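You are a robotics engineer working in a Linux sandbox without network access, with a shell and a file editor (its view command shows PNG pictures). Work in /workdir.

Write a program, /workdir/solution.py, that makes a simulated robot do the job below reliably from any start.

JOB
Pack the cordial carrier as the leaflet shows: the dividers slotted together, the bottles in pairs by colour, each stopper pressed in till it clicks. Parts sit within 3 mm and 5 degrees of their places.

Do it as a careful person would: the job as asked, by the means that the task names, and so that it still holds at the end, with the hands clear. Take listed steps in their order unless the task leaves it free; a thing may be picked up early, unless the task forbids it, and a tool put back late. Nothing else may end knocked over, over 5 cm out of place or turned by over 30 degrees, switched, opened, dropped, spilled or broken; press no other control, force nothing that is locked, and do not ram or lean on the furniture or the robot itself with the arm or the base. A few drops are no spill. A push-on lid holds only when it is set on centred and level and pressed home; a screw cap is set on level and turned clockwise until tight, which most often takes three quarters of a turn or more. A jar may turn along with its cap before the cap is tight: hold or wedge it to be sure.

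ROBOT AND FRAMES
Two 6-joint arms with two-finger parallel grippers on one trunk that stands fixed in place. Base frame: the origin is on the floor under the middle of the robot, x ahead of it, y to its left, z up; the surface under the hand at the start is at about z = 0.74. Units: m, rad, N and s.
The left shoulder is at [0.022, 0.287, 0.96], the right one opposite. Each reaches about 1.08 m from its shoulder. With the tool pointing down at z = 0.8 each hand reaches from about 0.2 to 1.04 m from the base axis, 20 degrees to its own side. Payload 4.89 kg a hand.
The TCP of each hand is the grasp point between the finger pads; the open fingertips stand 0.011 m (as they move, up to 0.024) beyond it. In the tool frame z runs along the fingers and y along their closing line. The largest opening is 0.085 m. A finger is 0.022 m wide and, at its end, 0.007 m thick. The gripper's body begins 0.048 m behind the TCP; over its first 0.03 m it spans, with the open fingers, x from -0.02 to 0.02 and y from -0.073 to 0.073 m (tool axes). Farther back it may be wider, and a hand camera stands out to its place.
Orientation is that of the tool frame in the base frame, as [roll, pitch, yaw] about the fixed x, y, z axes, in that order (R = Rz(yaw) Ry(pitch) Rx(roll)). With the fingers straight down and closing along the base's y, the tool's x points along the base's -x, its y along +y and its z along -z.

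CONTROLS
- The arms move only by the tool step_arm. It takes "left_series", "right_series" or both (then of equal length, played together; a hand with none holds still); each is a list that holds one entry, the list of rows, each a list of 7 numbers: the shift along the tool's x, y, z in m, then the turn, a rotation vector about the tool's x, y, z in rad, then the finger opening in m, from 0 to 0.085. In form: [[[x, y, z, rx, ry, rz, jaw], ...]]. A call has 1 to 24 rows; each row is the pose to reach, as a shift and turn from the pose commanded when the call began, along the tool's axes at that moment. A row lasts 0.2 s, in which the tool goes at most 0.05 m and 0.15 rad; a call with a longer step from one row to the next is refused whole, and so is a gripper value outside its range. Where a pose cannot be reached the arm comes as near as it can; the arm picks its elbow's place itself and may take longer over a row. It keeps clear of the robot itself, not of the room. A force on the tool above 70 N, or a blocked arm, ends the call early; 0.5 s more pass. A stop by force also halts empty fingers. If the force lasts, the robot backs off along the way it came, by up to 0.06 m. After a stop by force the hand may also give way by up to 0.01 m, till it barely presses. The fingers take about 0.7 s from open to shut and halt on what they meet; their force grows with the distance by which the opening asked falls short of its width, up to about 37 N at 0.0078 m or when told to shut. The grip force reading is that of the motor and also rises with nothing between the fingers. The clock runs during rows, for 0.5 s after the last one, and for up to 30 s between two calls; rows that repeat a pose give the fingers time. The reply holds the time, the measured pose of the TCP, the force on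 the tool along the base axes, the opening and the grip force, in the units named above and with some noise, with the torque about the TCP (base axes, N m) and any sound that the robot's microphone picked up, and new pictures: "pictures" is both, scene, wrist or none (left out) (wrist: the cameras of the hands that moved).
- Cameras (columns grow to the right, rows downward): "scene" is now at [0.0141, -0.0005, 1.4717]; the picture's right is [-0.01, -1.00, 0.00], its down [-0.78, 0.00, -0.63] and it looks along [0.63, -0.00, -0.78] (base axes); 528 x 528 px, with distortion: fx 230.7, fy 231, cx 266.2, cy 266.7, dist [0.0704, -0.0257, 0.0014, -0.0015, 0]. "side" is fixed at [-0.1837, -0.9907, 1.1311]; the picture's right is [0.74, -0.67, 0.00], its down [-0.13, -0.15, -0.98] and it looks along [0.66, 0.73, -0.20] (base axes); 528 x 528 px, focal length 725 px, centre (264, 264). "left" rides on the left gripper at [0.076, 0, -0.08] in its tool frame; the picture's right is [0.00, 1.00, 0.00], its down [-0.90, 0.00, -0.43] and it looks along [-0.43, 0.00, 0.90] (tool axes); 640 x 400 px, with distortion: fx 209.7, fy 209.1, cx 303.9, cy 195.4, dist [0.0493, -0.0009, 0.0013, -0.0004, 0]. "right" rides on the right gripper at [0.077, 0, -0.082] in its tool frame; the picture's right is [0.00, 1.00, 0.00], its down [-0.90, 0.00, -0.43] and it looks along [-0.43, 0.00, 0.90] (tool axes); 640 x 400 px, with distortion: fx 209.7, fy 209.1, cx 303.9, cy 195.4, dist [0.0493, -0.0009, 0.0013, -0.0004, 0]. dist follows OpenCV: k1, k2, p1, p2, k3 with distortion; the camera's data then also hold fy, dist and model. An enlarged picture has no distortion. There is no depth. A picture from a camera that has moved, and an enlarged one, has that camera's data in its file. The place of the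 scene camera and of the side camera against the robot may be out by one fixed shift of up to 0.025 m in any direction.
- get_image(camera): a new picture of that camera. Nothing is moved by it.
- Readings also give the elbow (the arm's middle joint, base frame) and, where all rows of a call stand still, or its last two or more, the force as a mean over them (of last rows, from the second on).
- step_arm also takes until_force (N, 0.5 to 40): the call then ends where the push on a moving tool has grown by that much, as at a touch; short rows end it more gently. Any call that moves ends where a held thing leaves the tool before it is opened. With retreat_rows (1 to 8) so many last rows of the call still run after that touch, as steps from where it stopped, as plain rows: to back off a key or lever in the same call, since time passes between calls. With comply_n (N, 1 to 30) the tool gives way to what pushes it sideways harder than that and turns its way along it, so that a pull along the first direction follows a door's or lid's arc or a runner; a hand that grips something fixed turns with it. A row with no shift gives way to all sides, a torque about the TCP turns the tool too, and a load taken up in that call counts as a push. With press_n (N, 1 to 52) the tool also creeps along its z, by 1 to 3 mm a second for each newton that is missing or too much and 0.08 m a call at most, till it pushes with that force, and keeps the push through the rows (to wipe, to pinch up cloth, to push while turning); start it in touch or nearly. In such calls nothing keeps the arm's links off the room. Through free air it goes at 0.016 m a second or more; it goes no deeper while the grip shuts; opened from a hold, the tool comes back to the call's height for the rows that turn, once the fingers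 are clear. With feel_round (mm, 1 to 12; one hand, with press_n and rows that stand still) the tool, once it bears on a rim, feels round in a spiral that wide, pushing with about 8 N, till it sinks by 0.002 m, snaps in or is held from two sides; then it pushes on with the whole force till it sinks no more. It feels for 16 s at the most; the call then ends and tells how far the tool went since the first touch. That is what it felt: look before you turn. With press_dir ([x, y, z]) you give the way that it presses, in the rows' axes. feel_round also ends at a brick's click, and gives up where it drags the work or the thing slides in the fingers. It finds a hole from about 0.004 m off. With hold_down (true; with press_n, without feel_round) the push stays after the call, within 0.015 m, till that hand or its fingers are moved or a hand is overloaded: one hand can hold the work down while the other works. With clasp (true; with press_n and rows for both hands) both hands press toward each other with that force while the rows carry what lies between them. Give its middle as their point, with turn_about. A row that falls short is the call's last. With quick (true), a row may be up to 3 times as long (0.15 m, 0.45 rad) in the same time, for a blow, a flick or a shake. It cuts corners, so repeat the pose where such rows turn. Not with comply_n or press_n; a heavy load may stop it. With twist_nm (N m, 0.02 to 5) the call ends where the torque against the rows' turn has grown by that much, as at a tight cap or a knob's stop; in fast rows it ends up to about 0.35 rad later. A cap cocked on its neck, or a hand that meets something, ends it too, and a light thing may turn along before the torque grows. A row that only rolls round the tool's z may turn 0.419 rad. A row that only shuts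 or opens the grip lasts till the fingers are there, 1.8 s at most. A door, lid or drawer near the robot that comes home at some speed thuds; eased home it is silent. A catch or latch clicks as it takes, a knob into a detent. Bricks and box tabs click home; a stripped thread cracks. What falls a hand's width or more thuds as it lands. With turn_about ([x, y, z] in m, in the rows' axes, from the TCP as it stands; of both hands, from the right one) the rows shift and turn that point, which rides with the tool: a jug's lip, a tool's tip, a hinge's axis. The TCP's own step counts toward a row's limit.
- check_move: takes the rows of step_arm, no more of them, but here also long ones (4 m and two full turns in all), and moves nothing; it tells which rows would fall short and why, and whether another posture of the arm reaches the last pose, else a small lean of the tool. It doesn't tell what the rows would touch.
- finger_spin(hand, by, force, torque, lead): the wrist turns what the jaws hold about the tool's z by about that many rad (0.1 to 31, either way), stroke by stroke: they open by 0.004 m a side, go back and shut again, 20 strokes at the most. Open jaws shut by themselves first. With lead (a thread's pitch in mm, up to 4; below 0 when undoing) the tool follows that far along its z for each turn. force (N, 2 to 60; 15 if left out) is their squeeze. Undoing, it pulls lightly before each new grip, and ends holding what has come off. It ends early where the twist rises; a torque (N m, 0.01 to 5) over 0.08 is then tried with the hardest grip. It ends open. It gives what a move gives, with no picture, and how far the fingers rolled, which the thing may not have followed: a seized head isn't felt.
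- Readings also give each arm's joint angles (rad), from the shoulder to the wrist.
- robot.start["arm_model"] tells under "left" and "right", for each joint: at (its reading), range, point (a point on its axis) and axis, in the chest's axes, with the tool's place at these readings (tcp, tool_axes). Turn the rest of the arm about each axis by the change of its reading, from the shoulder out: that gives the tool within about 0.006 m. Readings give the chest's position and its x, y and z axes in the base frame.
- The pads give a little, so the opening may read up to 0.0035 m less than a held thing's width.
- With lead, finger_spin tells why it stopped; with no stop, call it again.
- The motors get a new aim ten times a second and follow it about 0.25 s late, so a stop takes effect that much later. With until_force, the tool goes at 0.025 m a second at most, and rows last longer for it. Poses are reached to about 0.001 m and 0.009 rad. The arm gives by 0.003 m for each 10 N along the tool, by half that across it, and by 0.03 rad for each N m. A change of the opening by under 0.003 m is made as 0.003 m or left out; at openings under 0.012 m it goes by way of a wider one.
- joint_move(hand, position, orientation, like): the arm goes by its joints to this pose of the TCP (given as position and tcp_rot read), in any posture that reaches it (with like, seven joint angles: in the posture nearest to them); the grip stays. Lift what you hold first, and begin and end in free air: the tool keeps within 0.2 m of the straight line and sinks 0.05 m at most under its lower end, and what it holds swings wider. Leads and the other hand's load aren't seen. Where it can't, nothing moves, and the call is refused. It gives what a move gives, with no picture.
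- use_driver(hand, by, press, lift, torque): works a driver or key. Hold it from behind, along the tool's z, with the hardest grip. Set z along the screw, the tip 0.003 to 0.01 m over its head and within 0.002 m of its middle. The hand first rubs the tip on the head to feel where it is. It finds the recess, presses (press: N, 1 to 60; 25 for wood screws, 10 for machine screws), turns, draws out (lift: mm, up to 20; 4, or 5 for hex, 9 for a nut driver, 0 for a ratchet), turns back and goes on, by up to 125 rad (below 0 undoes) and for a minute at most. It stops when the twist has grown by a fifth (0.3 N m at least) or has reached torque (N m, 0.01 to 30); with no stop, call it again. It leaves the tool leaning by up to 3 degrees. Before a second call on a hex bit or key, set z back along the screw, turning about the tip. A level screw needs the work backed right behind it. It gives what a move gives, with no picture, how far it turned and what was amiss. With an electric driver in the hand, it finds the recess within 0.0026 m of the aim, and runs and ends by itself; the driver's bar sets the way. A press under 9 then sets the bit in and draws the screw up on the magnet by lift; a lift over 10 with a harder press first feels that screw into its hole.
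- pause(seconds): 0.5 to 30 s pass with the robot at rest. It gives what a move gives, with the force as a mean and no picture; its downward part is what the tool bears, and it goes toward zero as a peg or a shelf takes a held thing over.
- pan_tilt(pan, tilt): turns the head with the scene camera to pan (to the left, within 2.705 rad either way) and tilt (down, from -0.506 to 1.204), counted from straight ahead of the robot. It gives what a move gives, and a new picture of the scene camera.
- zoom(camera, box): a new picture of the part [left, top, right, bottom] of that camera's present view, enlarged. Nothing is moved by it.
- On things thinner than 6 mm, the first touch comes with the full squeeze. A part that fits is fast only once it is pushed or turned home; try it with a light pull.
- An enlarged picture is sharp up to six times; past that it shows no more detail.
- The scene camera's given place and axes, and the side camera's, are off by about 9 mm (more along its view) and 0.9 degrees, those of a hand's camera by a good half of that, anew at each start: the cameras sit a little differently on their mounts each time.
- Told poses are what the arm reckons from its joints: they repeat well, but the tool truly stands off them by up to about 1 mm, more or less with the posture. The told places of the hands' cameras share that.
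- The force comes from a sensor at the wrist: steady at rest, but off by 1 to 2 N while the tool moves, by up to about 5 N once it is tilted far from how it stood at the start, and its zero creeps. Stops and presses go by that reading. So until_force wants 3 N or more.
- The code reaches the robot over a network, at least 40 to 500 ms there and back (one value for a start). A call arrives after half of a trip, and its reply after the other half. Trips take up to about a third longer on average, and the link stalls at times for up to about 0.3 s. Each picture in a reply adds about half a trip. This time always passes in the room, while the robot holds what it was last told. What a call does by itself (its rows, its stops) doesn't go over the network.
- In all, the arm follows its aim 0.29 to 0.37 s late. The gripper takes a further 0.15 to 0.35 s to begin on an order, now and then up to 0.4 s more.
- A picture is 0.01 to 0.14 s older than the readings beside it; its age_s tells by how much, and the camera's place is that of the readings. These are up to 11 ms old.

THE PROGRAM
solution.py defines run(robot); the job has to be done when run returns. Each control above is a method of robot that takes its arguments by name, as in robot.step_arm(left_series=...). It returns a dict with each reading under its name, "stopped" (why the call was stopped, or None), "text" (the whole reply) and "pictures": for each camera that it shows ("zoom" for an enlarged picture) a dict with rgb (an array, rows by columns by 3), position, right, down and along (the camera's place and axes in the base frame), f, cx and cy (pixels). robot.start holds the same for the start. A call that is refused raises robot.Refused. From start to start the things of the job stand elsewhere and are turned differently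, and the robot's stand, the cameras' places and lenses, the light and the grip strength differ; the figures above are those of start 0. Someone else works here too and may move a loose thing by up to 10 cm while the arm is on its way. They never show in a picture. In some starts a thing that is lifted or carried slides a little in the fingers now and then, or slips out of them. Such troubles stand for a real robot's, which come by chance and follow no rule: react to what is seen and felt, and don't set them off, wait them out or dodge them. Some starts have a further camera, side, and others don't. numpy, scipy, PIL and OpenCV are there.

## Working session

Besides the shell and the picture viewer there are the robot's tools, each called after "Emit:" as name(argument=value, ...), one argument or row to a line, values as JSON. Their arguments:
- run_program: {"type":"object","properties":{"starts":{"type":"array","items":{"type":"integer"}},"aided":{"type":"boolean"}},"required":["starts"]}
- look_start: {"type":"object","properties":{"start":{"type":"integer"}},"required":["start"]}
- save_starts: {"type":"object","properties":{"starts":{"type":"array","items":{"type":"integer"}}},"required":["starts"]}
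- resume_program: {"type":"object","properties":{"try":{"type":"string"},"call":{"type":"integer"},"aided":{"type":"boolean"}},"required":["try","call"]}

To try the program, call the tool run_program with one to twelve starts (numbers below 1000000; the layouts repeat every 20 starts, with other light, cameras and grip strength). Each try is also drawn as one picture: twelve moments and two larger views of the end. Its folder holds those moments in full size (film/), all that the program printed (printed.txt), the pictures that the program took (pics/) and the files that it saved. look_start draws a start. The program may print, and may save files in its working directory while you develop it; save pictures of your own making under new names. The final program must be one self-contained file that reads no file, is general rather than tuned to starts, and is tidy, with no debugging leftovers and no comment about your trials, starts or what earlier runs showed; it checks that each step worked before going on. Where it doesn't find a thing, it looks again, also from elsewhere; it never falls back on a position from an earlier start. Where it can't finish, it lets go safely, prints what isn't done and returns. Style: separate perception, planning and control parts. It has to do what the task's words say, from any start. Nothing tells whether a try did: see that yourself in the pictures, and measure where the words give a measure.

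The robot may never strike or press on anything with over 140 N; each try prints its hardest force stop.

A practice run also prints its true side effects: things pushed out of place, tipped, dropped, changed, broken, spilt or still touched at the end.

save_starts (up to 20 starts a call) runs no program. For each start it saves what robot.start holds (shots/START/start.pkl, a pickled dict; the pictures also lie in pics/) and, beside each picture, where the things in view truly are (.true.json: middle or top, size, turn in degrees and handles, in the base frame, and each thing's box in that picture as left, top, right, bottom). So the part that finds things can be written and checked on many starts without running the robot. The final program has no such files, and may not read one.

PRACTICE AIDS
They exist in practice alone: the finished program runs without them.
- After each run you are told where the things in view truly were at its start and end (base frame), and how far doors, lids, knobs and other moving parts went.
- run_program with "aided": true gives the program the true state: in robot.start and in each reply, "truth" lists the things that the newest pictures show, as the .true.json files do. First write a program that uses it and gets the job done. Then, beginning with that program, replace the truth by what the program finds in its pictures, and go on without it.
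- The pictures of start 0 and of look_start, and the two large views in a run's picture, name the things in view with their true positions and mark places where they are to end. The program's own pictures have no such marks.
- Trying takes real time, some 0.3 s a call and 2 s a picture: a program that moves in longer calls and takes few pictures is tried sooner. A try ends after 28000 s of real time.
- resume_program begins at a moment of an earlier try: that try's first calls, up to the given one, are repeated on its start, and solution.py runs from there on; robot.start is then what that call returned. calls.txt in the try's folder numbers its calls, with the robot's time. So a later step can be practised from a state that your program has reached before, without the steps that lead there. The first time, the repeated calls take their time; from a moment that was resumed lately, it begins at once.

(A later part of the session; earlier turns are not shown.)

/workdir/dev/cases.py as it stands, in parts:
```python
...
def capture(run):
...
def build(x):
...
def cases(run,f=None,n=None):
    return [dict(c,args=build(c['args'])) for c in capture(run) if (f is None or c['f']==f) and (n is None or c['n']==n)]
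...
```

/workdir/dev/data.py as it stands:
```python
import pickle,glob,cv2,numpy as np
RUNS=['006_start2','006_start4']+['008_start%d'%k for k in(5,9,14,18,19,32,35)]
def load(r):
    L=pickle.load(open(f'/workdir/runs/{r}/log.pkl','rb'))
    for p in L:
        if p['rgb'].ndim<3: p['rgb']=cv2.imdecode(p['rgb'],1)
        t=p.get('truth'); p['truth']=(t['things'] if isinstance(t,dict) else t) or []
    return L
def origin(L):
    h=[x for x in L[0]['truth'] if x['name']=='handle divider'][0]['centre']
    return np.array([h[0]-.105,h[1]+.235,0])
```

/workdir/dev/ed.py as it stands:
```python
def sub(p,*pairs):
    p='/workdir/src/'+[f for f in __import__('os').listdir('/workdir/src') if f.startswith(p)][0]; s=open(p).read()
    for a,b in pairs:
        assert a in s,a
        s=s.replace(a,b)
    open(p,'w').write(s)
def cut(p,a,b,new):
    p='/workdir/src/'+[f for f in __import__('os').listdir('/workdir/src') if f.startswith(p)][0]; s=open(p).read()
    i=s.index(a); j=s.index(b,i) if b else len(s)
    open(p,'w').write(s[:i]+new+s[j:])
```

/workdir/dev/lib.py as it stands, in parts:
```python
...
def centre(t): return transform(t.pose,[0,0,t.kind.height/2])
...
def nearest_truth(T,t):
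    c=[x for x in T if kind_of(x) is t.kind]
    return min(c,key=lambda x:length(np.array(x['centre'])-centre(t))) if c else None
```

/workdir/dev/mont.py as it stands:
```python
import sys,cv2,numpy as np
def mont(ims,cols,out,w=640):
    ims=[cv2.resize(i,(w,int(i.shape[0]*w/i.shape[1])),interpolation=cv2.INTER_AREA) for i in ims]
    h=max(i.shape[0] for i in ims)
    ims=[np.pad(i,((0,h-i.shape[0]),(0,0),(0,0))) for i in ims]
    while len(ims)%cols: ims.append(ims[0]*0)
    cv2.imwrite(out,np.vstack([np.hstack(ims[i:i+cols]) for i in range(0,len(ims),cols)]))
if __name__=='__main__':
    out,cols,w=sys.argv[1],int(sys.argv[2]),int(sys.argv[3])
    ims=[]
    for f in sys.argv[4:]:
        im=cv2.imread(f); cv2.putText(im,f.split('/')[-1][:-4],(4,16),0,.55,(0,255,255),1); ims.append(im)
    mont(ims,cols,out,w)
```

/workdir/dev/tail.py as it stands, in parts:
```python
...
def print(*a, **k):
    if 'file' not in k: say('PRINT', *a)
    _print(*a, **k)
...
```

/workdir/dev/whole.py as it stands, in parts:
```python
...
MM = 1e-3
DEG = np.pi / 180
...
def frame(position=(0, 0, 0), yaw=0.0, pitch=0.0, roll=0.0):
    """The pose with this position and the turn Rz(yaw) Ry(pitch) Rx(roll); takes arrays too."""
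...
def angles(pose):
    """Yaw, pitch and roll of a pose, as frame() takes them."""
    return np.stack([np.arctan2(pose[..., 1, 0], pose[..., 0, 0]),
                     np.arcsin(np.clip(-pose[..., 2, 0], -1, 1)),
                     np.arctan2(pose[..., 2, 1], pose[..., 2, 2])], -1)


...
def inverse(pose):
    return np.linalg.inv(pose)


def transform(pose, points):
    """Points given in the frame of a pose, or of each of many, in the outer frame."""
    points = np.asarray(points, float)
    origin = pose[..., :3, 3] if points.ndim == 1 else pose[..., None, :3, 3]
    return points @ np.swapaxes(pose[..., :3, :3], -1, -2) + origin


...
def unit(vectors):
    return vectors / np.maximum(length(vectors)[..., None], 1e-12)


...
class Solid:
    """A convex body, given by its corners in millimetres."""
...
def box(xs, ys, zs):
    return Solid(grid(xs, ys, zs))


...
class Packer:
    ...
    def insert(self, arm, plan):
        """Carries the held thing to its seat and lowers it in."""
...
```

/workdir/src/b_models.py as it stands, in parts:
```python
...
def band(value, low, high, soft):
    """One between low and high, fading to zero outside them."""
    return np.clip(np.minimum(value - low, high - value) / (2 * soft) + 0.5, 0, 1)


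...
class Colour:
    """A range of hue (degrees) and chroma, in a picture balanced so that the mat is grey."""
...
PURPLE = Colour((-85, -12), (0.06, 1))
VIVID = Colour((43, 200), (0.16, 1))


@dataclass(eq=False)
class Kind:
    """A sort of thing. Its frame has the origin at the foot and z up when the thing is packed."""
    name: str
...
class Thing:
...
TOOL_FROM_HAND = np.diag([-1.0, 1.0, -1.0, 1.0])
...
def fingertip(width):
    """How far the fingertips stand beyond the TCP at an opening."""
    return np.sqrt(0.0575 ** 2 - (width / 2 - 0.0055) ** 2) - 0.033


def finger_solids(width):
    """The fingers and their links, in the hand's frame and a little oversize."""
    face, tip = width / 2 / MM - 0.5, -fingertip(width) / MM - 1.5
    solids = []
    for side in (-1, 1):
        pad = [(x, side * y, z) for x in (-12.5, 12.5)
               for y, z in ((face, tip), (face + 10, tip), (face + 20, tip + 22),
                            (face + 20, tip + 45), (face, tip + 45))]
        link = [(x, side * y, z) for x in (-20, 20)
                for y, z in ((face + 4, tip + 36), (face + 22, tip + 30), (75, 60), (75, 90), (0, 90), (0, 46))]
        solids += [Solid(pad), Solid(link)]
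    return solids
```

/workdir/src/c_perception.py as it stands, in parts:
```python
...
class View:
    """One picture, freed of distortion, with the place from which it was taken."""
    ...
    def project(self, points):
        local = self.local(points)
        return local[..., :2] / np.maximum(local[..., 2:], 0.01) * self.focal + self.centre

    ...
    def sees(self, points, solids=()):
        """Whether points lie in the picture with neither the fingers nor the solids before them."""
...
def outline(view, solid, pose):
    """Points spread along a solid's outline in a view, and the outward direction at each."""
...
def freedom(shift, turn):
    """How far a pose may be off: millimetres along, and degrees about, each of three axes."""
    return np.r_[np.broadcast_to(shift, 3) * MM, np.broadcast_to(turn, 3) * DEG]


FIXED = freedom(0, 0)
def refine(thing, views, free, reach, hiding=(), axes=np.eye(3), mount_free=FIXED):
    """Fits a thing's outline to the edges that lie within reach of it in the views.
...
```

```bash
cd /workdir && export OMP_NUM_THREADS=1 && cat /tmp/cap.log; cat > /tmp/v3.py <<'P'
import pickle,cv2,sys,numpy as np
sys.path.insert(0,'/workdir/dev')
from mont import mont
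L=pickle.load(open('/workdir/runs/010_start19/log.pkl','rb'))
ims=[]
for i,(n,kw,r) in enumerate(L):
    if n=='get_image' and kw['camera']!='scene' or (n=='zoom' and kw['camera']!='scene' and i in(129,131,410,412,418)):
        p=list(r['pictures'].values())[0]; print(i,n,kw,r.get(kw['camera']+'_width')); ims.append(cv2.imdecode(p['rgb'],1)[...,::-1])
mont(ims[:6],2,'/tmp/a.png',900)
P
timeout 500 python /tmp/v3.py
```

```text
010_start2 239
010_start5 327
9 get_image {'camera': 'right'} None
66 get_image {'camera': 'left'} None
129 zoom {'camera': 'right', 'box': [89, 94, 509, 356]} None
410 zoom {'camera': 'right', 'box': [235, 146, 364, 226]} None
```

View /tmp/a.png

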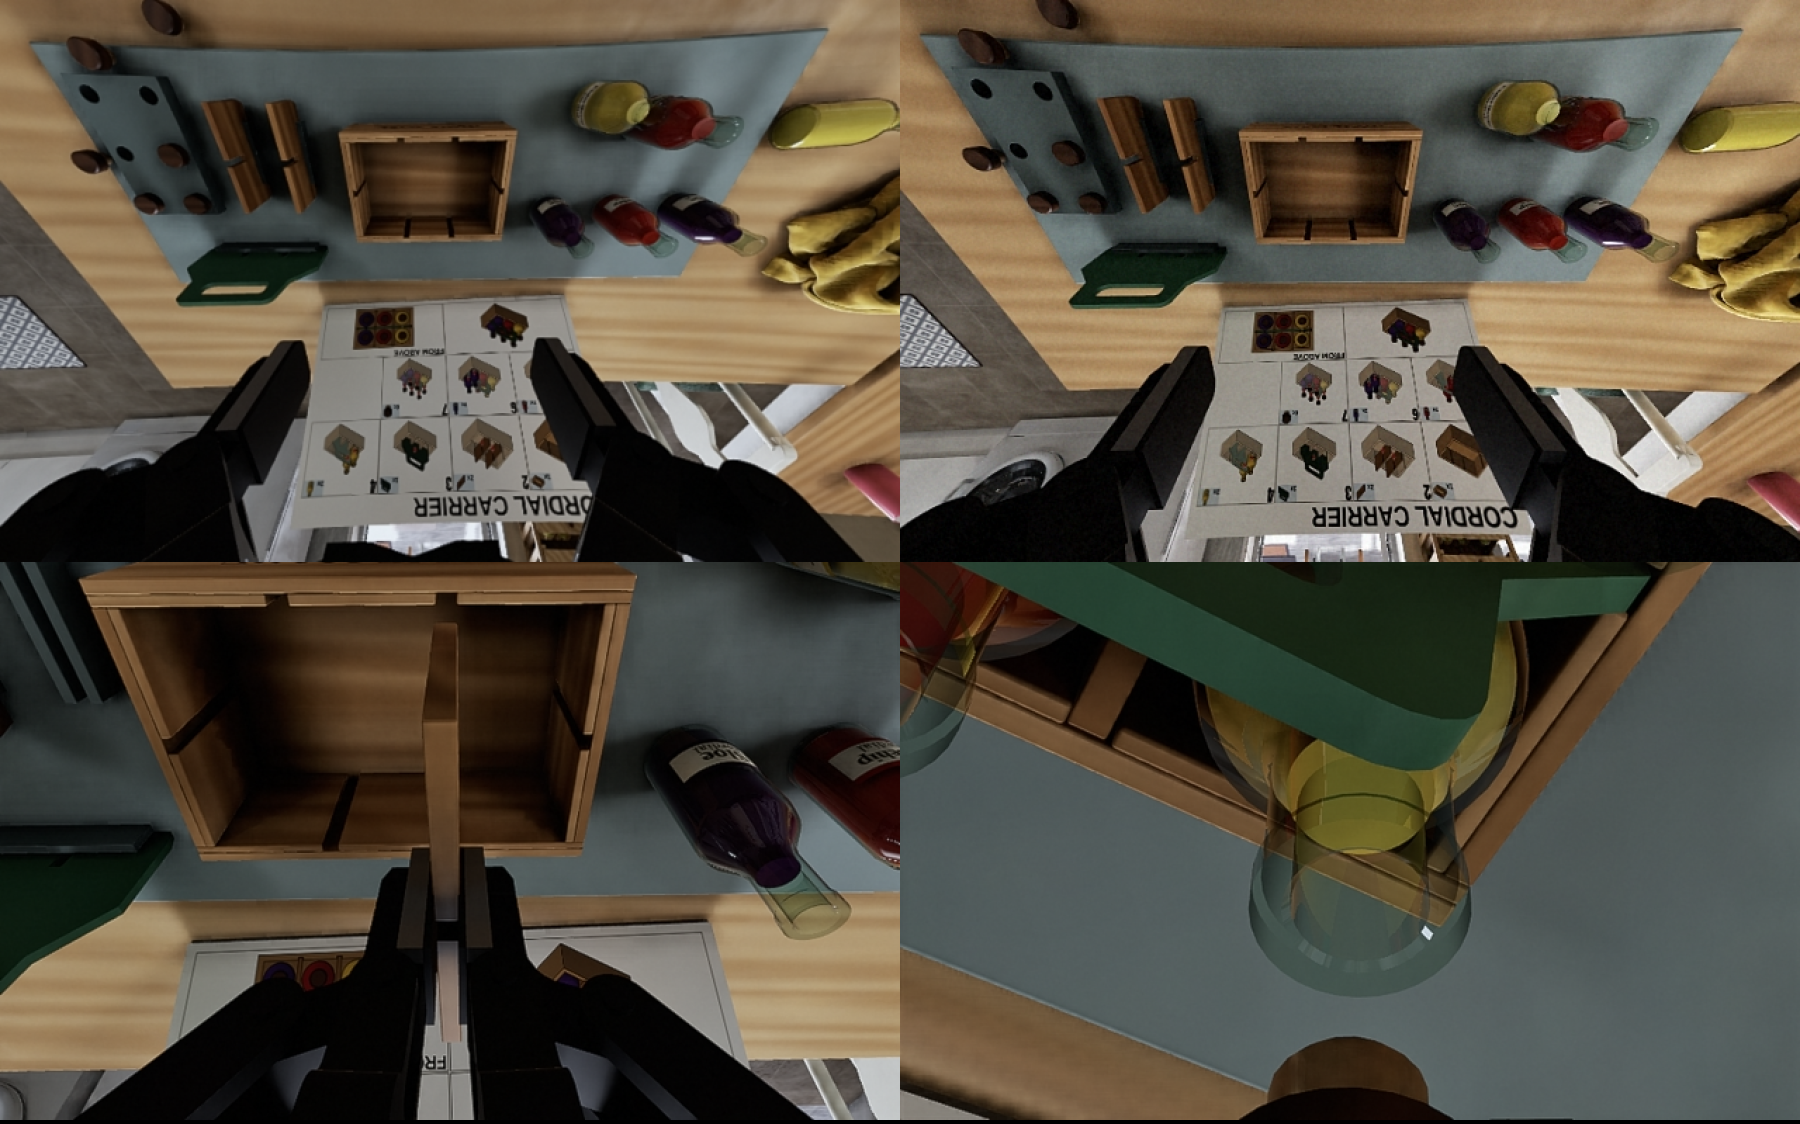

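```bash
cd /workdir && export OMP_NUM_THREADS=1 && sleep 420; cat /tmp/cap.log; grep -h "left the tool\|EVENT" runs/0{08,09,10}_*/log.txt | grep -v snap | cut -c1-200 | head -20; grep -h " calibrate " runs/010_*/log.txt | cut -c1-170
```

```text
010_start2 239
010_start5 327
010_start9 104
010_start18 151
010_start19 105
010_start0 146
010_start4 153
010_start12 143
009_start11 165
STOP 208.7 [0.5589 0.3544 1.0251] stopped in row 4 (left hand): the held thing left the tool; the commanded pose is now the measured one []
592 1017 EVENT [] stopped in row 5 (right hand): the held thing left the tool; the commanded pose is now the measured one
31 47 calibrate right carrie 0.96 [670.7,-45.5,783.9] t0 [-0.1,-0.0,0.0] mount [6.7,5.9,6.0] drift [0.0,0.0,0.0] mat [691.0,-44.6,748.9] 
88 132 calibrate left carrie 0.96 [670.7,-45.5,783.9] t0 [-0.1,-0.0,0.0] mount [3.8,3.8,-14.2] drift [-0.5,-0.2,2.1] mat [691.0,-44.6,748.9] 
31 53 calibrate right carrie 0.94 [769.3,-44.1,784.6] t0 [-0.0,-0.0,0.0] mount [-4.1,0.2,-7.9] drift [0.0,0.0,0.0] mat [789.2,-43.4,749.6] 
88 150 calibrate left carrie 0.94 [769.3,-44.1,784.6] t0 [-0.0,-0.0,0.0] mount [0.6,-4.7,-2.1] drift [0.9,-0.6,0.9] mat [789.2,-43.4,749.6] 
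32 45 calibrate right carrie 0.95 [619.9,103.8,784.0] t0 [-0.1,-0.0,0.0] mount [-3.1,4.0,5.1] drift [0.0,0.0,0.0] mat [639.9,105.0,749.0] 
93 128 calibrate left carrie 0.95 [619.9,103.8,784.0] t0 [-0.1,-0.0,0.0] mount [6.6,2.1,8.9] drift [0.5,2.4,2.4] mat [639.9,105.0,749.0] 
31 57 calibrate right carrie 0.95 [819.9,4.9,785.3] t0 [-0.1,-0.0,0.0] mount [3.0,-1.6,3.7] drift [0.0,0.0,0.0] mat [841.1,5.6,750.3] 
88 160 calibrate left carrie 0.95 [819.9,4.9,785.3] t0 [-0.1,-0.0,0.0] mount [-2.7,-2.4,12.0] drift [0.3,-0.9,1.3] mat [841.1,5.6,750.3] 
31 47 calibrate right carrie 0.96 [720.9,-44.0,786.2] t0 [-0.1,-0.0,0.0] mount [4.7,0.2,-6.3] drift [0.0,0.0,0.0] mat [741.1,-43.1,751.2] 
88 130 calibrate left carrie 0.96 [720.9,-44.0,786.2] t0 [-0.1,-0.0,0.0] mount [-0.8,1.9,-0.9] drift [-1.1,-2.1,0.1] mat [741.1,-43.1,751.2] 
31 50 calibrate right carrie 0.96 [619.6,-96.0,785.0] t0 [-0.0,-0.0,0.0] mount [5.1,2.9,-5.7] drift [0.0,0.0,0.0] mat [640.0,-95.2,750.0] 
88 132 calibrate left carrie 0.96 [619.6,-96.0,785.0] t0 [-0.0,-0.0,0.0] mount [-0.5,2.3,-1.4] drift [1.0,0.2,1.2] mat [640.0,-95.2,750.0] 
31 52 calibrate right carrie 0.97 [720.4,2.9,784.8] t0 [-0.2,-0.0,0.0] mount [-4.4,7.3,-4.1] drift [0.0,0.0,0.0] mat [740.9,4.0,749.8] 
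88 140 calibrate left carrie 0.97 [720.4,2.9,784.8] t0 [-0.2,-0.0,0.0] mount [-0.1,1.7,-3.5] drift [0.1,2.3,0.9] mat [740.9,4.0,749.8] 
32 51 calibrate right carrie 0.96 [771.0,54.0,785.2] t0 [-0.0,-0.0,0.0] mount [-2.3,1.5,1.1] drift [0.0,0.0,0.0] mat [791.4,55.0,750.2] 
89 142 calibrate left carrie 0.96 [771.0,54.0,785.2] t0 [-0.0,-0.0,0.0] mount [-3.9,-0.1,1.1] drift [-1.3,1.8,0.7] mat [791.4,55.0,750.2] 
```

```bash
cd /workdir && export OMP_NUM_THREADS=1 && cat > dev/calset.py <<'P'
"""small data set for calibration: per run and hand, wide picture + hand pose + calibration views"""
import sys; sys.path.insert(0,'/workdir/dev')
import pickle,glob
from cases import capture
out={}
for run in [r.split('/')[-2] for r in sorted(glob.glob('/workdir/runs/*/cases.pkl'))]:
    C=capture(run); L=pickle.load(open('/workdir/runs/%s/log.pkl'%run,'rb'))
    cal=[c for c in C if c['f']=='refine' and len(c['args'][1])>4]
    for k,side in enumerate(('right','left')):
        i=[i for i,(n,kw,r) in enumerate(L) if n=='get_image' and kw['camera']==side][0]
        rd=[r for n,kw,r in L[:i+1] if side+'_position' in r][-1]
        out[run,side]=dict(pic=L[i][2]['pictures'][side],rd={k:v for k,v in rd.items() if k.startswith(side)},cal=cal[2*k],truth=cal[2*k]['truth'] or [r['truth'] for n,kw,r in L if r.get('truth')][0])
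pickle.dump(out,open('/workdir/dev/calset.pkl','wb'))
P
timeout 550 python dev/calset.py; cat > /tmp/v4.py <<'P'
import sys; sys.path.insert(0,'/workdir/dev')
from lib import *
from cases import build
D=pickle.load(open('dev/calset.pkl','rb')); ims=[]
DARK=lambda rgb: band(rgb.mean(-1),-99,70,20)
R=[]
for (run,side),d in D.items():
    car,views,free,reach=build(d['cal']['args']); cam=views[0].camera
    for v in views: v.camera=cam
    for reach in(15*MM,3*MM): car=refine(car,views,free,reach,mount_free=freedom(6,1))
    rd=d['rd']; H=frame(rd[side+'_position'],*rd[side+'_tcp_rot'][::-1])@TOOL_FROM_HAND; w=rd[side+'_width']
    v=View({**d['pic'],'rgb':cv2.imdecode(d['pic']['rgb'],1)},cam)
    tip=-fingertip(w)/MM; row=[]; T=[]
    for s in(-1,1):
        b=box((-11,11),(s*w/2/MM,s*(w/2/MM+7)),(tip,tip+37.5)); K=Kind('pad',((b,DARK),),(b,))
        t=refine(Thing(K,H),[v],freedom((3,3,0),0),3*MM,axes=H[:3,:3]); row+=list((inverse(H)@t.pose)[:2,3]*1000)+[t.score]; T.append(t)
    R.append(row); print(run,side,round(w*1000,1),np.array(row), (cam.mount[:3,3]*1000))
    ims.append(cv2.resize(v.rgb[220:400,110:500,::-1],None,fx=2.4,fy=2.4,interpolation=cv2.INTER_CUBIC))
    im=ims[-1]
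    for t in T:
        for u in v.project(outline(v,t.kind.looks[0][0],H)[0]): cv2.circle(im,tuple(((u-(110,220)+.5)*2.4-.5).round().astype(int)),1,(0,255,0),-1)
print(np.mean(R,0),np.std(R,0))
mont(ims[:6],2,'/tmp/a.png',936)
P
timeout 500 python /tmp/v4.py
```

```text
009_start11 right 85.2 [-0.57 -1.15  0.61  0.23  3.73  0.58] [-1.8  -0.62 -5.11]
009_start11 left 85.2 [-2.41  0.78  0.51 -0.83 -3.47  0.46] [-2.34  1.52  2.44]
010_start0 right 85.1 [-0.74  1.13  0.53  2.17  0.85  0.63] [6.71 5.94 5.98]
010_start0 left 85.1 [ 1.04 -1.41  0.61  1.34 -0.31  0.61] [  3.8    3.8  -14.18]
010_start12 right 85.1 [0.85 0.09 0.59 0.01 0.79 0.54] [-4.08  0.17 -7.88]
010_start12 left 85.1 [ 1.65 -0.16  0.68  1.25  0.46  0.67] [ 0.65 -4.73 -2.07]
010_start18 right 85.2 [-1.65  0.28  0.45 -0.65 -0.81  0.47] [-3.09  4.01  5.12]
010_start18 left 85.2 [ 1.31 -0.21  0.62  0.77  1.51  0.65] [6.56 2.07 8.93]
010_start19 right 85.3 [1.65 0.44 0.66 2.05 1.02 0.67] [ 2.97 -1.57  3.68]
010_start19 left 85.3 [ 0.63 -2.39  0.7   0.66 -1.56  0.65] [-2.73 -2.37 11.97]
010_start2 right 85.1 [1.58 1.17 0.65 0.87 1.01 0.53] [ 4.65  0.18 -6.26]
010_start2 left 85.1 [ 1.3  -1.36  0.63  1.26  0.17  0.63] [-0.85  1.92 -0.88]
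010_start4 right 85.1 [-2.05  0.31  0.51  1.02  0.47  0.58] [ 5.05  2.9  -5.66]
010_start4 left 85.1 [ 1.18 -0.69  0.54  0.83 -0.09  0.45] [-0.49  2.28 -1.41]
010_start5 right 85.1 [-0.77 -0.97  0.56 -0.7  -1.19  0.48] [-4.4   7.31 -4.14]
010_start5 left 85.1 [0.08 0.48 0.47 0.67 1.19 0.49] [-0.12  1.66 -3.53]
010_start9 right 85.2 [ 1.29 -1.18  0.56  1.31 -0.92  0.64] [-2.33  1.55  1.12]
010_start9 left 85.2 [-0.11 -0.29  0.59 -0.8   0.19  0.65] [-3.89 -0.13  1.05]
[ 0.24 -0.29  0.58  0.64  0.17  0.58] [1.29 0.95 0.07 0.9  1.46 0.08]
```

View /tmp/a.png

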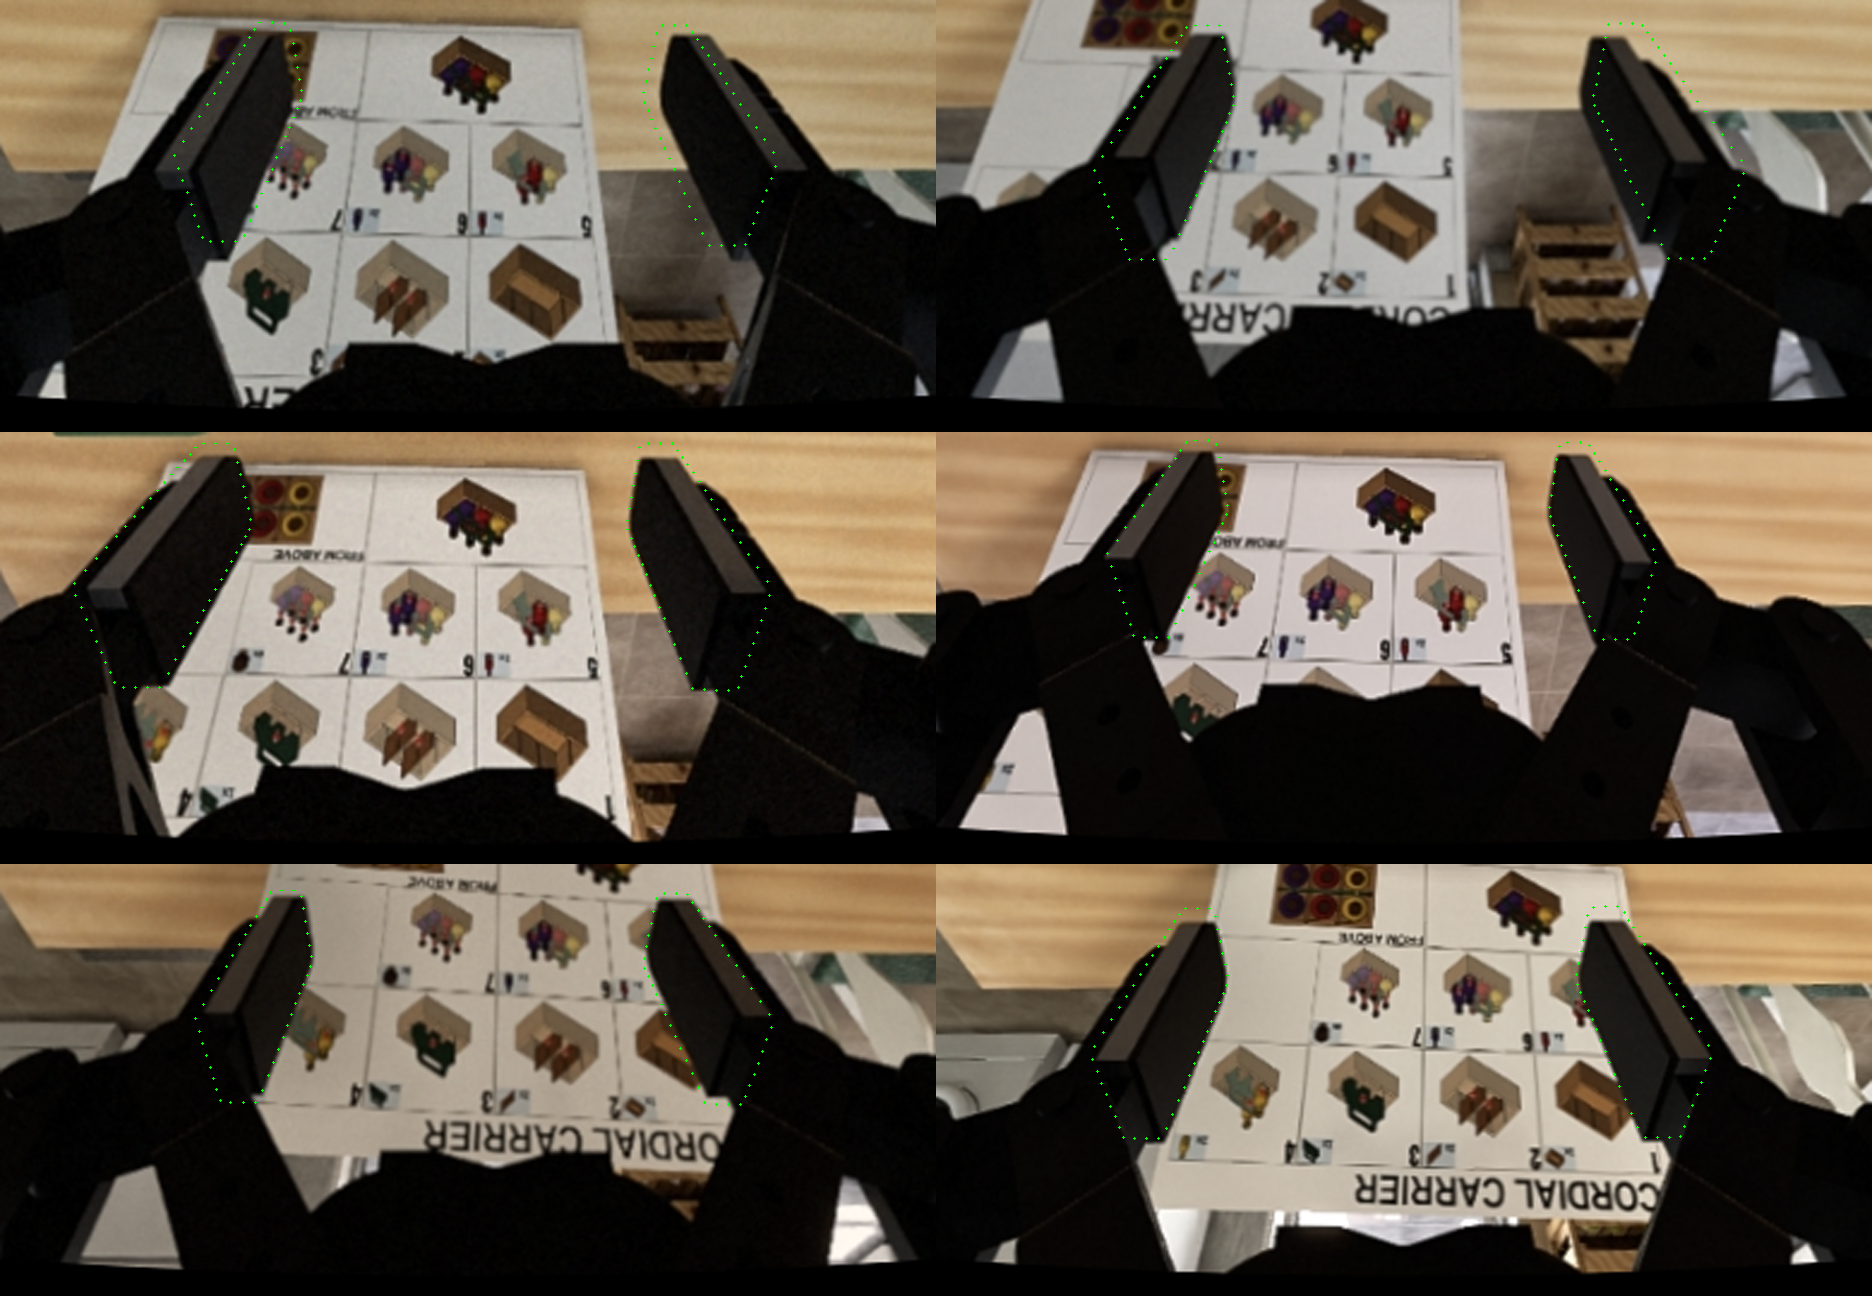

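```bash
cd /workdir && export OMP_NUM_THREADS=1 && cat > /tmp/v5.py <<'P'
import sys; sys.path.insert(0,'/workdir/dev')
from lib import *
from cases import build
from scipy.optimize import least_squares
D=pickle.load(open('dev/calset.pkl','rb')); S=[]
for (run,side),d in D.items():
    if run.startswith('009'): continue
    car,views,free,reach=build(d['cal']['args']); cam=views[0].camera
    for v in views: v.camera=cam
    for reach in(15*MM,3*MM): car=refine(car,views,free,reach,mount_free=freedom(6,1))
    rd=d['rd']; H=frame(rd[side+'_position'],*rd[side+'_tcp_rot'][::-1])@TOOL_FROM_HAND; w=rd[side+'_width']*500
    v=View({**d['pic'],'rgb':cv2.imdecode(d['pic']['rgb'],1)},cam); S.append((v,H,w,run,side))
def lines(g,w,s):
    tip,xn,xf,f,t=g; f=f+w
    # (a,b,outward hint)
    return [((xn,s*(f+1.5),tip),(xn,s*(f+t-1.5),tip),(0,0,-1)),((xn+3,s*f,tip),(xf-3,s*f,tip),(0,0,-1)),((xf,s*f,tip+3),(xf,s*f,tip+30),(1,0,0)),((xn,s*(f+t),tip+1.5),(xn,s*(f+t),tip+6),(0,s,0))]
def proj(v,H,P,d): return v.project(transform(H,(np.array(P)+d)*MM))
g=np.array([-8.5,-11,11,0,7]); T=np.zeros((len(S),3))
for it,R in enumerate((4.5,2.5,1.5)):
    obs=[]
    for k,(v,H,w,_,_) in enumerate(S):
        G=cv2.GaussianBlur(v.rgb.astype(np.float32).mean(2),(0,0),.5)
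        for s in(-1,1):
            for j,(a,b,o) in enumerate(lines(g,w,s)):
                pa,pb,po=proj(v,H,[a,b,np.add(a,o)],T[k]); n=unit((pb-pa)[::-1]*(1,-1)); n*=np.sign(n@(po-pa))
                for u in np.linspace(0,1,8):
                    r=np.arange(-R,R+.01,.1); q=pa+u*(pb-pa)+r[:,None]*n
                    p=cv2.remap(G,q[None].astype(np.float32),None,cv2.INTER_CUBIC)[0]; dp=np.convolve(np.gradient(p),np.ones(9),'same')
                    if dp.max()>20: obs.append((k,s,j,q[dp.argmax()]))
    def res(x):
        g,T=x[:5],x[5:].reshape(-1,3); out=[]; c={}
        for k,s,j,q in obs:
            if (k,s,j) not in c:
                v,H,w=S[k][:3]; a,b,o=lines(g,w,s)[j]; pa,pb=proj(v,H,[a,b],T[k]); c[k,s,j]=pa,unit((pb-pa)[::-1]*(1,-1))
            pa,n=c[k,s,j]; out.append((q-pa)@n/.5)
        return np.r_[out,T.ravel()/1.2]
    r=least_squares(res,np.r_[g,T.ravel()],loss='soft_l1',max_nfev=12); g,T=r.x[:5],r.x[5:].reshape(-1,3); print(g,np.median(abs(r.fun))*.5,len(obs))
for (v,H,w,run,side),t in zip(S,T): print(run,side,t)
print(T.mean(0),T.std(0),-fingertip(.085))
P
timeout 550 python /tmp/v5.py
```

```text
[-10.94  -8.09  11.65   0.13   8.14] 0.21475231319872218 938
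[-11.19  -7.86  11.65   0.16   8.29] 0.17872135432496705 933
[-11.08  -7.91  11.52   0.11   8.29] 0.18674078347098028 919
010_start0 right [ 0.78  0.44 -0.65]
010_start0 left [-0.1  -0.92  0.86]
010_start12 right [-0.7   0.64 -0.88]
010_start12 left [0.6  0.22 0.37]
010_start18 right [ 0.5  -0.41 -0.94]
010_start18 left [-0.6   0.8   0.98]
010_start19 right [0.78 0.66 0.3 ]
010_start19 left [-0.7  -1.97  0.48]
010_start2 right [ 1.13  1.1  -0.4 ]
010_start2 left [-0.37 -0.55  1.14]
010_start4 right [-0.99 -0.18 -0.96]
010_start4 left [ 0.66 -0.37  0.31]
010_start5 right [-0.56 -1.21 -0.47]
010_start5 left [0.12 0.75 0.23]
010_start9 right [ 0.52 -1.01 -0.85]
010_start9 left [-1.16  0.14  0.4 ]
[-0.01 -0.12 -0.01] [0.7  0.84 0.7 ] -0.011014202253363622
```

```bash
cd /workdir && cp -r src /tmp/src_010 && cat > /tmp/e1.py <<'P'
import sys; sys.path.insert(0,'/workdir/dev')
from ed import *
sub('b',('''VIVID = Colour((43, 200), (0.16, 1))
''','''VIVID = Colour((43, 200), (0.16, 1))


def dark(rgb):
    return band(rgb.mean(-1), -255, 80, 20)
'''),
('''        solids += [Solid(pad), Solid(link)]
    return solids
''','''        solids += [Solid(pad), Solid(link)]
    return solids


def finger_pads(width):
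    """The two pads as a kind of thing in the hand's frame, and the solids that hide their backs."""
    face, tip = width / 2 / MM, -fingertip(width) / MM
    profile = [(5.4 + 6 * np.sin(a), 6 - 6 * np.cos(a)) for a in np.linspace(0, np.pi / 2, 5)] + [(11.4, 37.5)]
    pads = [Solid([(edge * x, side * (face + y), tip + z) for x, z in profile for edge in (-1, 1) for y in (0.1, 7.3)])
            for side in (-1, 1)]
    backs = [box((-14, 14), (side * (face + 3), side * (face + 25)), (tip + 8, tip + 50)) for side in (-1, 1)]
    return Kind("pads", tuple((pad, dark) for pad in pads), tuple(pads)), [*backs, box((-20, 20), (-60, 60), (tip + 35, 60))]
'''))
P
python /tmp/e1.py; cat > /tmp/v6.py <<'P'
import sys; sys.path.insert(0,'/workdir/dev')
from lib import *
from cases import build
D=pickle.load(open('dev/calset.pkl','rb')); ims=[]; R=[]
for (run,side),d in D.items():
    if run.startswith('009'): continue
    car,views,free,reach=build(d['cal']['args']); cam=views[0].camera
    for v in views: v.camera=cam
    for reach in(15*MM,3*MM): car=refine(car,views,free,reach,mount_free=freedom(6,1))
    x=nearest_truth(d['truth'],car); e0=(centre(car)-x['centre'])*1000; s0=car.score; m0=cam.mount.copy()
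    rd=d['rd']; H=frame(rd[side+'_position'],*rd[side+'_tcp_rot'][::-1])@TOOL_FROM_HAND; w=rd[side+'_width']
    v=View({**d['pic'],'rgb':cv2.imdecode(d['pic']['rgb'],1)},cam)
    K,backs=finger_pads(w); hid=[(b,H) for b in backs]
    for it in range(4):
        p=refine(Thing(K,H),[v],FIXED,3*MM,hid,mount_free=freedom(3,0))
        car=refine(car,views,free,2*MM,mount_free=freedom(0,.5))
    e1=(centre(car)-x['centre'])*1000; dm=inverse(m0)@cam.mount; R.append(np.r_[e0,e1,side=='left'])
    print(run[4:],side[0],e0,e1,'%.3f %.3f pad %.2f'%(s0,car.score,p.score),dm[:3,3]*1000,angles(dm)/DEG)
    im=cv2.resize(v.rgb[220:400,110:500,::-1],None,fx=2.4,fy=2.4,interpolation=cv2.INTER_CUBIC); ims.append(im)
    for s,_ in K.looks:
        P=outline(v,s,H)[0]
        for u in v.project(P[v.sees(P,hid)]): cv2.circle(im,tuple(((u-(110,220)+.5)*2.4-.5).round().astype(int)),1,(0,255,0),-1)
R=np.array(R)
for s in(0,1): print(R[R[:,-1]==s].mean(0),R[R[:,-1]==s].std(0))
mont(ims[:4],2,'/tmp/a.png',936)
P
OMP_NUM_THREADS=1 timeout 550 python /tmp/v6.py
```

```text
Traceback (most recent call last):
  File "/tmp/v6.py", line 10, in <module>
    x=nearest_truth(d['truth'],car); e0=(centre(car)-x['centre'])*1000; s0=car.score; m0=cam.mount.copy()
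                                                     ~^^^^^^^^^^
TypeError: 'NoneType' object is not subscriptable
```

View /tmp/a.png

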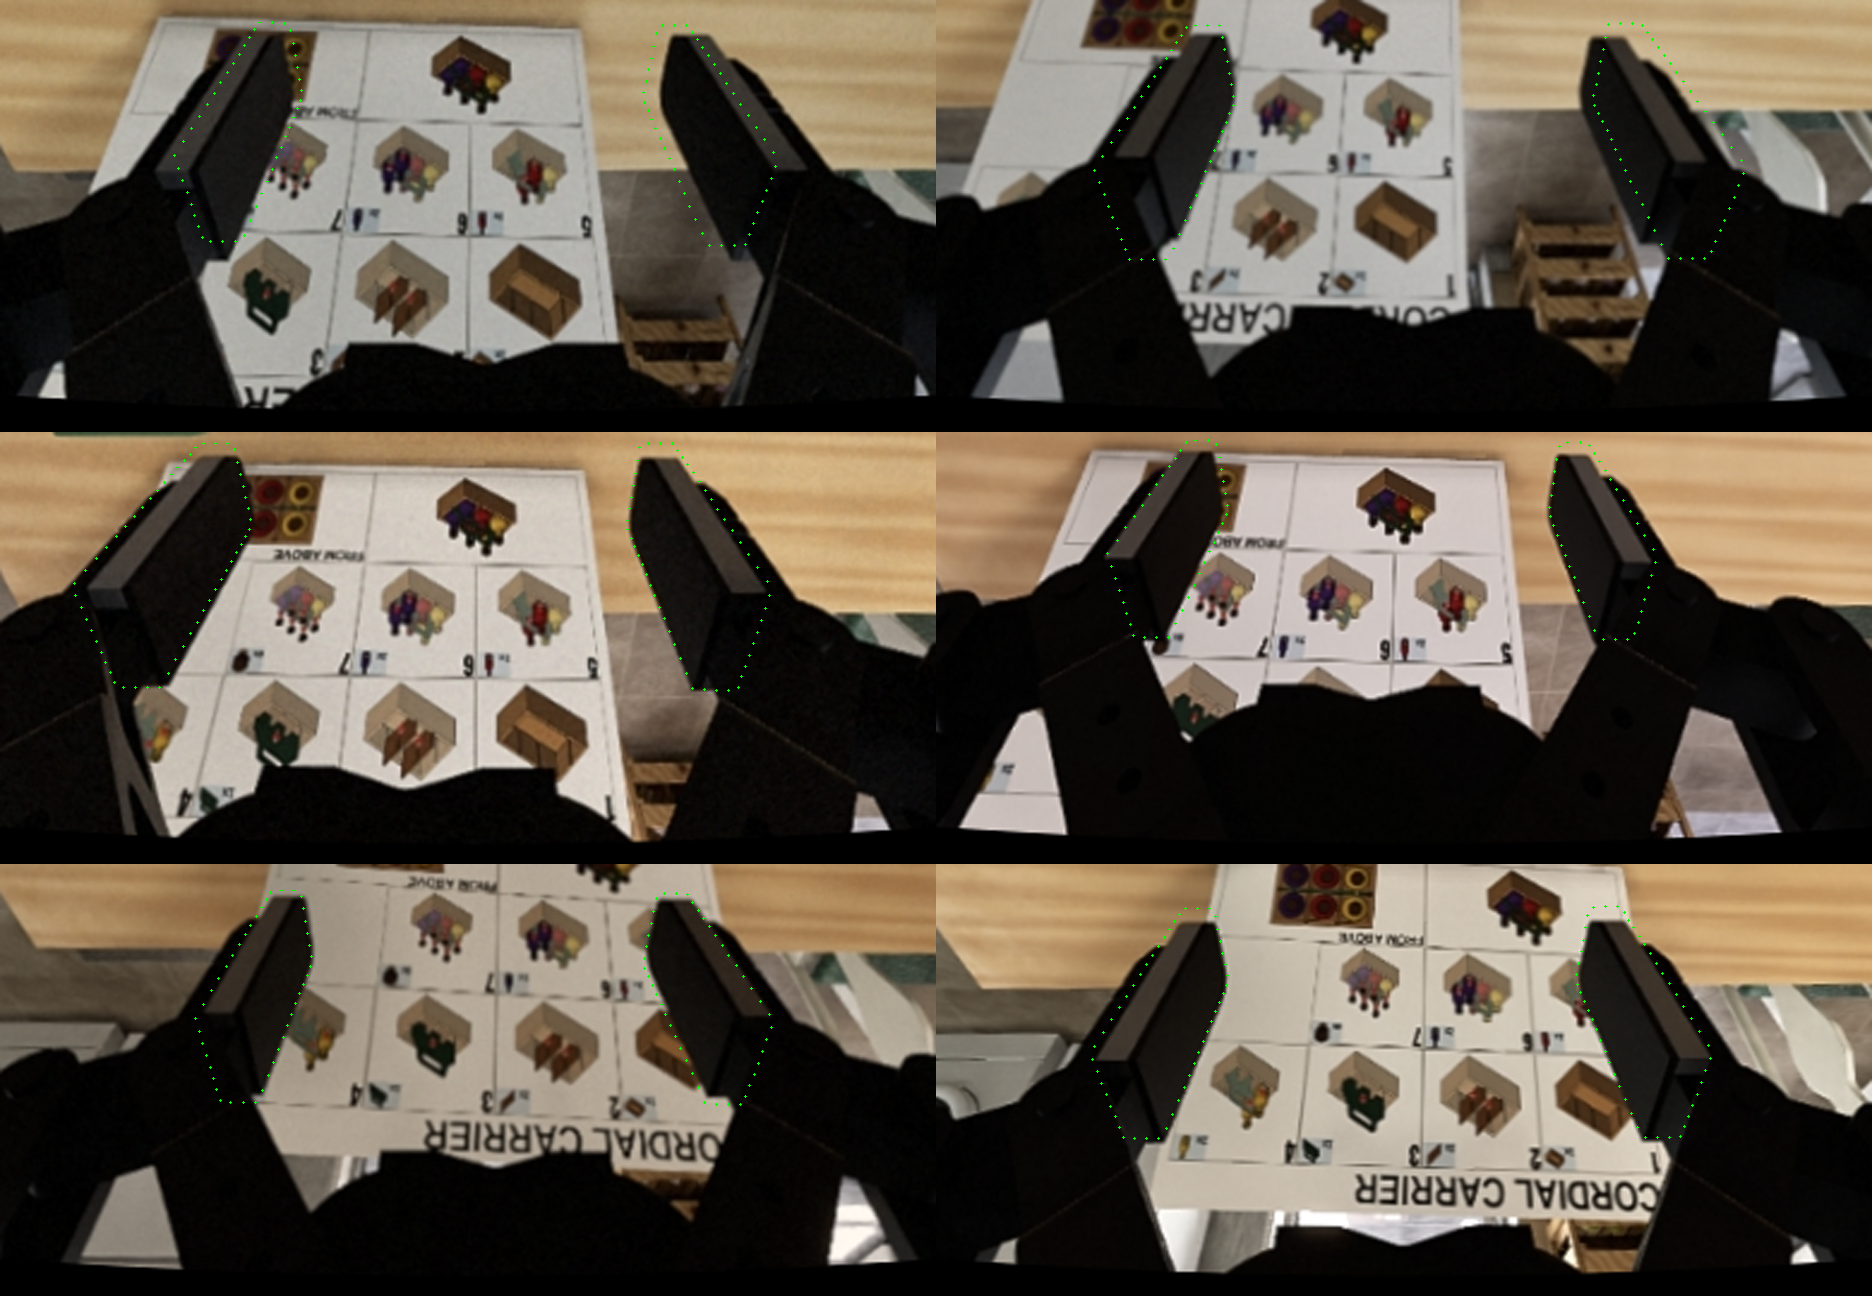

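```bash
cd /workdir && sed -i "s/x=nearest_truth(d\['truth'\],car);/x={'centre':np.r_[np.round((centre(car)[:2]-(.02,.005))\/.05)*.05+(.02,.005),.786]};/" /tmp/v6.py && OMP_NUM_THREADS=1 timeout 550 python /tmp/v6.py
```

```text
start0 r [ 0.7  -0.46 -2.06] [ 0.68 -0.44 -1.41] 0.963 0.933 pad 0.73 [-1.17 -1.82 -0.99] [ 0.02  0.22 -0.42]
start0 l [ 0.19 -0.63  0.09] [ 0.17 -0.69 -0.84] 0.934 0.901 pad 0.74 [ 1.32 -1.07  1.05] [-0.03 -0.26 -0.1 ]
start12 r [-0.75  0.86 -1.37] [-0.81  0.87 -1.  ] 0.940 0.925 pad 0.75 [-0.88  0.71 -0.16] [0.06 0.15 0.12]
start12 l [ 0.14  0.25 -0.45] [ 0.26  0.18 -1.34] 0.913 0.901 pad 0.77 [ 0.11 -1.61  0.56] [ 0.21 -0.1  -0.24]
start18 r [-0.07 -1.17 -1.99] [-0.04 -1.2  -1.39] 0.947 0.938 pad 0.61 [ 0.57 -1.25 -1.03] [-0.09 -0.1  -0.33]
start18 l [0.46 1.27 0.39] [ 0.44  1.33 -0.91] 0.946 0.915 pad 0.75 [-1.28 -0.27  1.28] [0.11 0.24 0.04]
start19 r [-0.12 -0.05 -0.66] [-0.1   0.03 -1.1 ] 0.946 0.914 pad 0.78 [-1.42 -1.93  0.2 ] [-0.    0.3  -0.33]
start19 l [ 0.18 -0.99  0.62] [ 0.16 -1.17  0.05] 0.943 0.874 pad 0.75 [3.2  0.1  0.55] [-0.25 -0.66  0.1 ]
start2 r [0.91 0.97 0.18] [0.86 1.01 0.37] 0.963 0.900 pad 0.65 [-2.37 -2.19 -0.45] [-0.03  0.49 -0.44]
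start2 l [-0.24 -1.16  0.25] [-0.24 -1.26 -1.03] 0.951 0.927 pad 0.78 [ 0.83 -0.65  1.41] [-0.05 -0.16  0.01]
start4 r [-0.38 -0.99 -1.03] [-0.39 -0.98 -0.68] 0.958 0.950 pad 0.75 [ 0.09  1.14 -0.19] [ 0.04 -0.03  0.19]
start4 l [ 0.63 -0.81  0.21] [ 0.61 -0.85 -0.34] 0.954 0.927 pad 0.77 [ 0.7  -1.85  0.35] [ 0.04 -0.15 -0.31]
start5 r [ 0.39 -2.11 -1.25] [ 0.46 -2.18 -1.32] 0.966 0.933 pad 0.67 [ 1.88 -0.11 -0.24] [-0.13 -0.34 -0.05]
start5 l [ 0.51  0.19 -0.33] [ 0.59  0.22 -1.13] 0.947 0.914 pad 0.67 [-1.53 -1.29  0.41] [ 0.12  0.27 -0.21]
start9 r [ 0.99 -1.01 -0.77] [ 1.07 -1.1  -0.5 ] 0.962 0.940 pad 0.76 [ 1.38 -1.36 -0.78] [-0.18 -0.23 -0.33]
start9 l [-0.26  0.82 -0.09] [-0.25  0.8  -0.66] 0.949 0.944 pad 0.69 [-0.28  0.91  0.85] [-0.04  0.06  0.24]
[ 0.21 -0.5  -1.12  0.22 -0.5  -0.88  0.  ] [0.59 0.98 0.68 0.61 1.02 0.56 0.  ]
[ 0.2  -0.13  0.09  0.22 -0.18 -0.78  1.  ] [0.31 0.84 0.34 0.31 0.89 0.42 0.  ]
```

```bash
cd /workdir && python - <<'P'
import sys; sys.path.insert(0,'/workdir/dev')
from ed import *
sub('b',("(5.4 + 6 * np.sin(a), 6 - 6 * np.cos(a))","(4.4 + 7 * np.sin(a), 7 - 7 * np.cos(a))"))
P
cat >> /tmp/v6.py <<'P'
pickle.dump(M,open('/tmp/mounts.pkl','wb'))
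P
sed -i "s/ims=\[\]; R=\[\]/ims=[]; R=[]; M={}/; s/^    print(run\[4:\].*/    M[run,side]=(m0,cam.mount,centre(car)); DM=globals().setdefault('DM',[]); DM.append(dm[:3,3]*1000)/" /tmp/v6.py; echo "print(np.mean(DM,0))" >> /tmp/v6.py; OMP_NUM_THREADS=1 timeout 550 python /tmp/v6.py
cat > /tmp/v7.py <<'P'
import sys; sys.path.insert(0,'/workdir/dev')
from lib import *
from cases import cases,capture,build
M=pickle.load(open('/tmp/mounts.pkl','rb')); OUT=[]
for run in sorted({r for r,s in M}):
    C=capture(run)
    for a,b in zip(C,C[1:]):
        if a['f']=='find_again' and b['f']=='find_in_hand' and b['args'][0][1]=='stopper' and 'bottle' in a['args'][0][1] and b['n']==a['n']+1:
            side=min(('left','right'),key=lambda s:abs(M[run,s][0]-a['args'][1][0][5]['mount']).sum())
            OUT.append((run,side,a,b))
pickle.dump(OUT,open('dev/mouths.pkl','wb')); print(len(OUT))
P
OMP_NUM_THREADS=1 timeout 550 python /tmp/v7.py
```

```text
[ 0.21 -0.5  -1.12  0.2  -0.51 -0.68  0.  ] [0.59 0.98 0.68 0.61 1.02 0.68 0.  ]
[ 0.2  -0.13  0.09  0.2  -0.17 -0.58  1.  ] [0.31 0.84 0.34 0.31 0.89 0.43 0.  ]
[ 0.08 -0.15  0.09]
48
```

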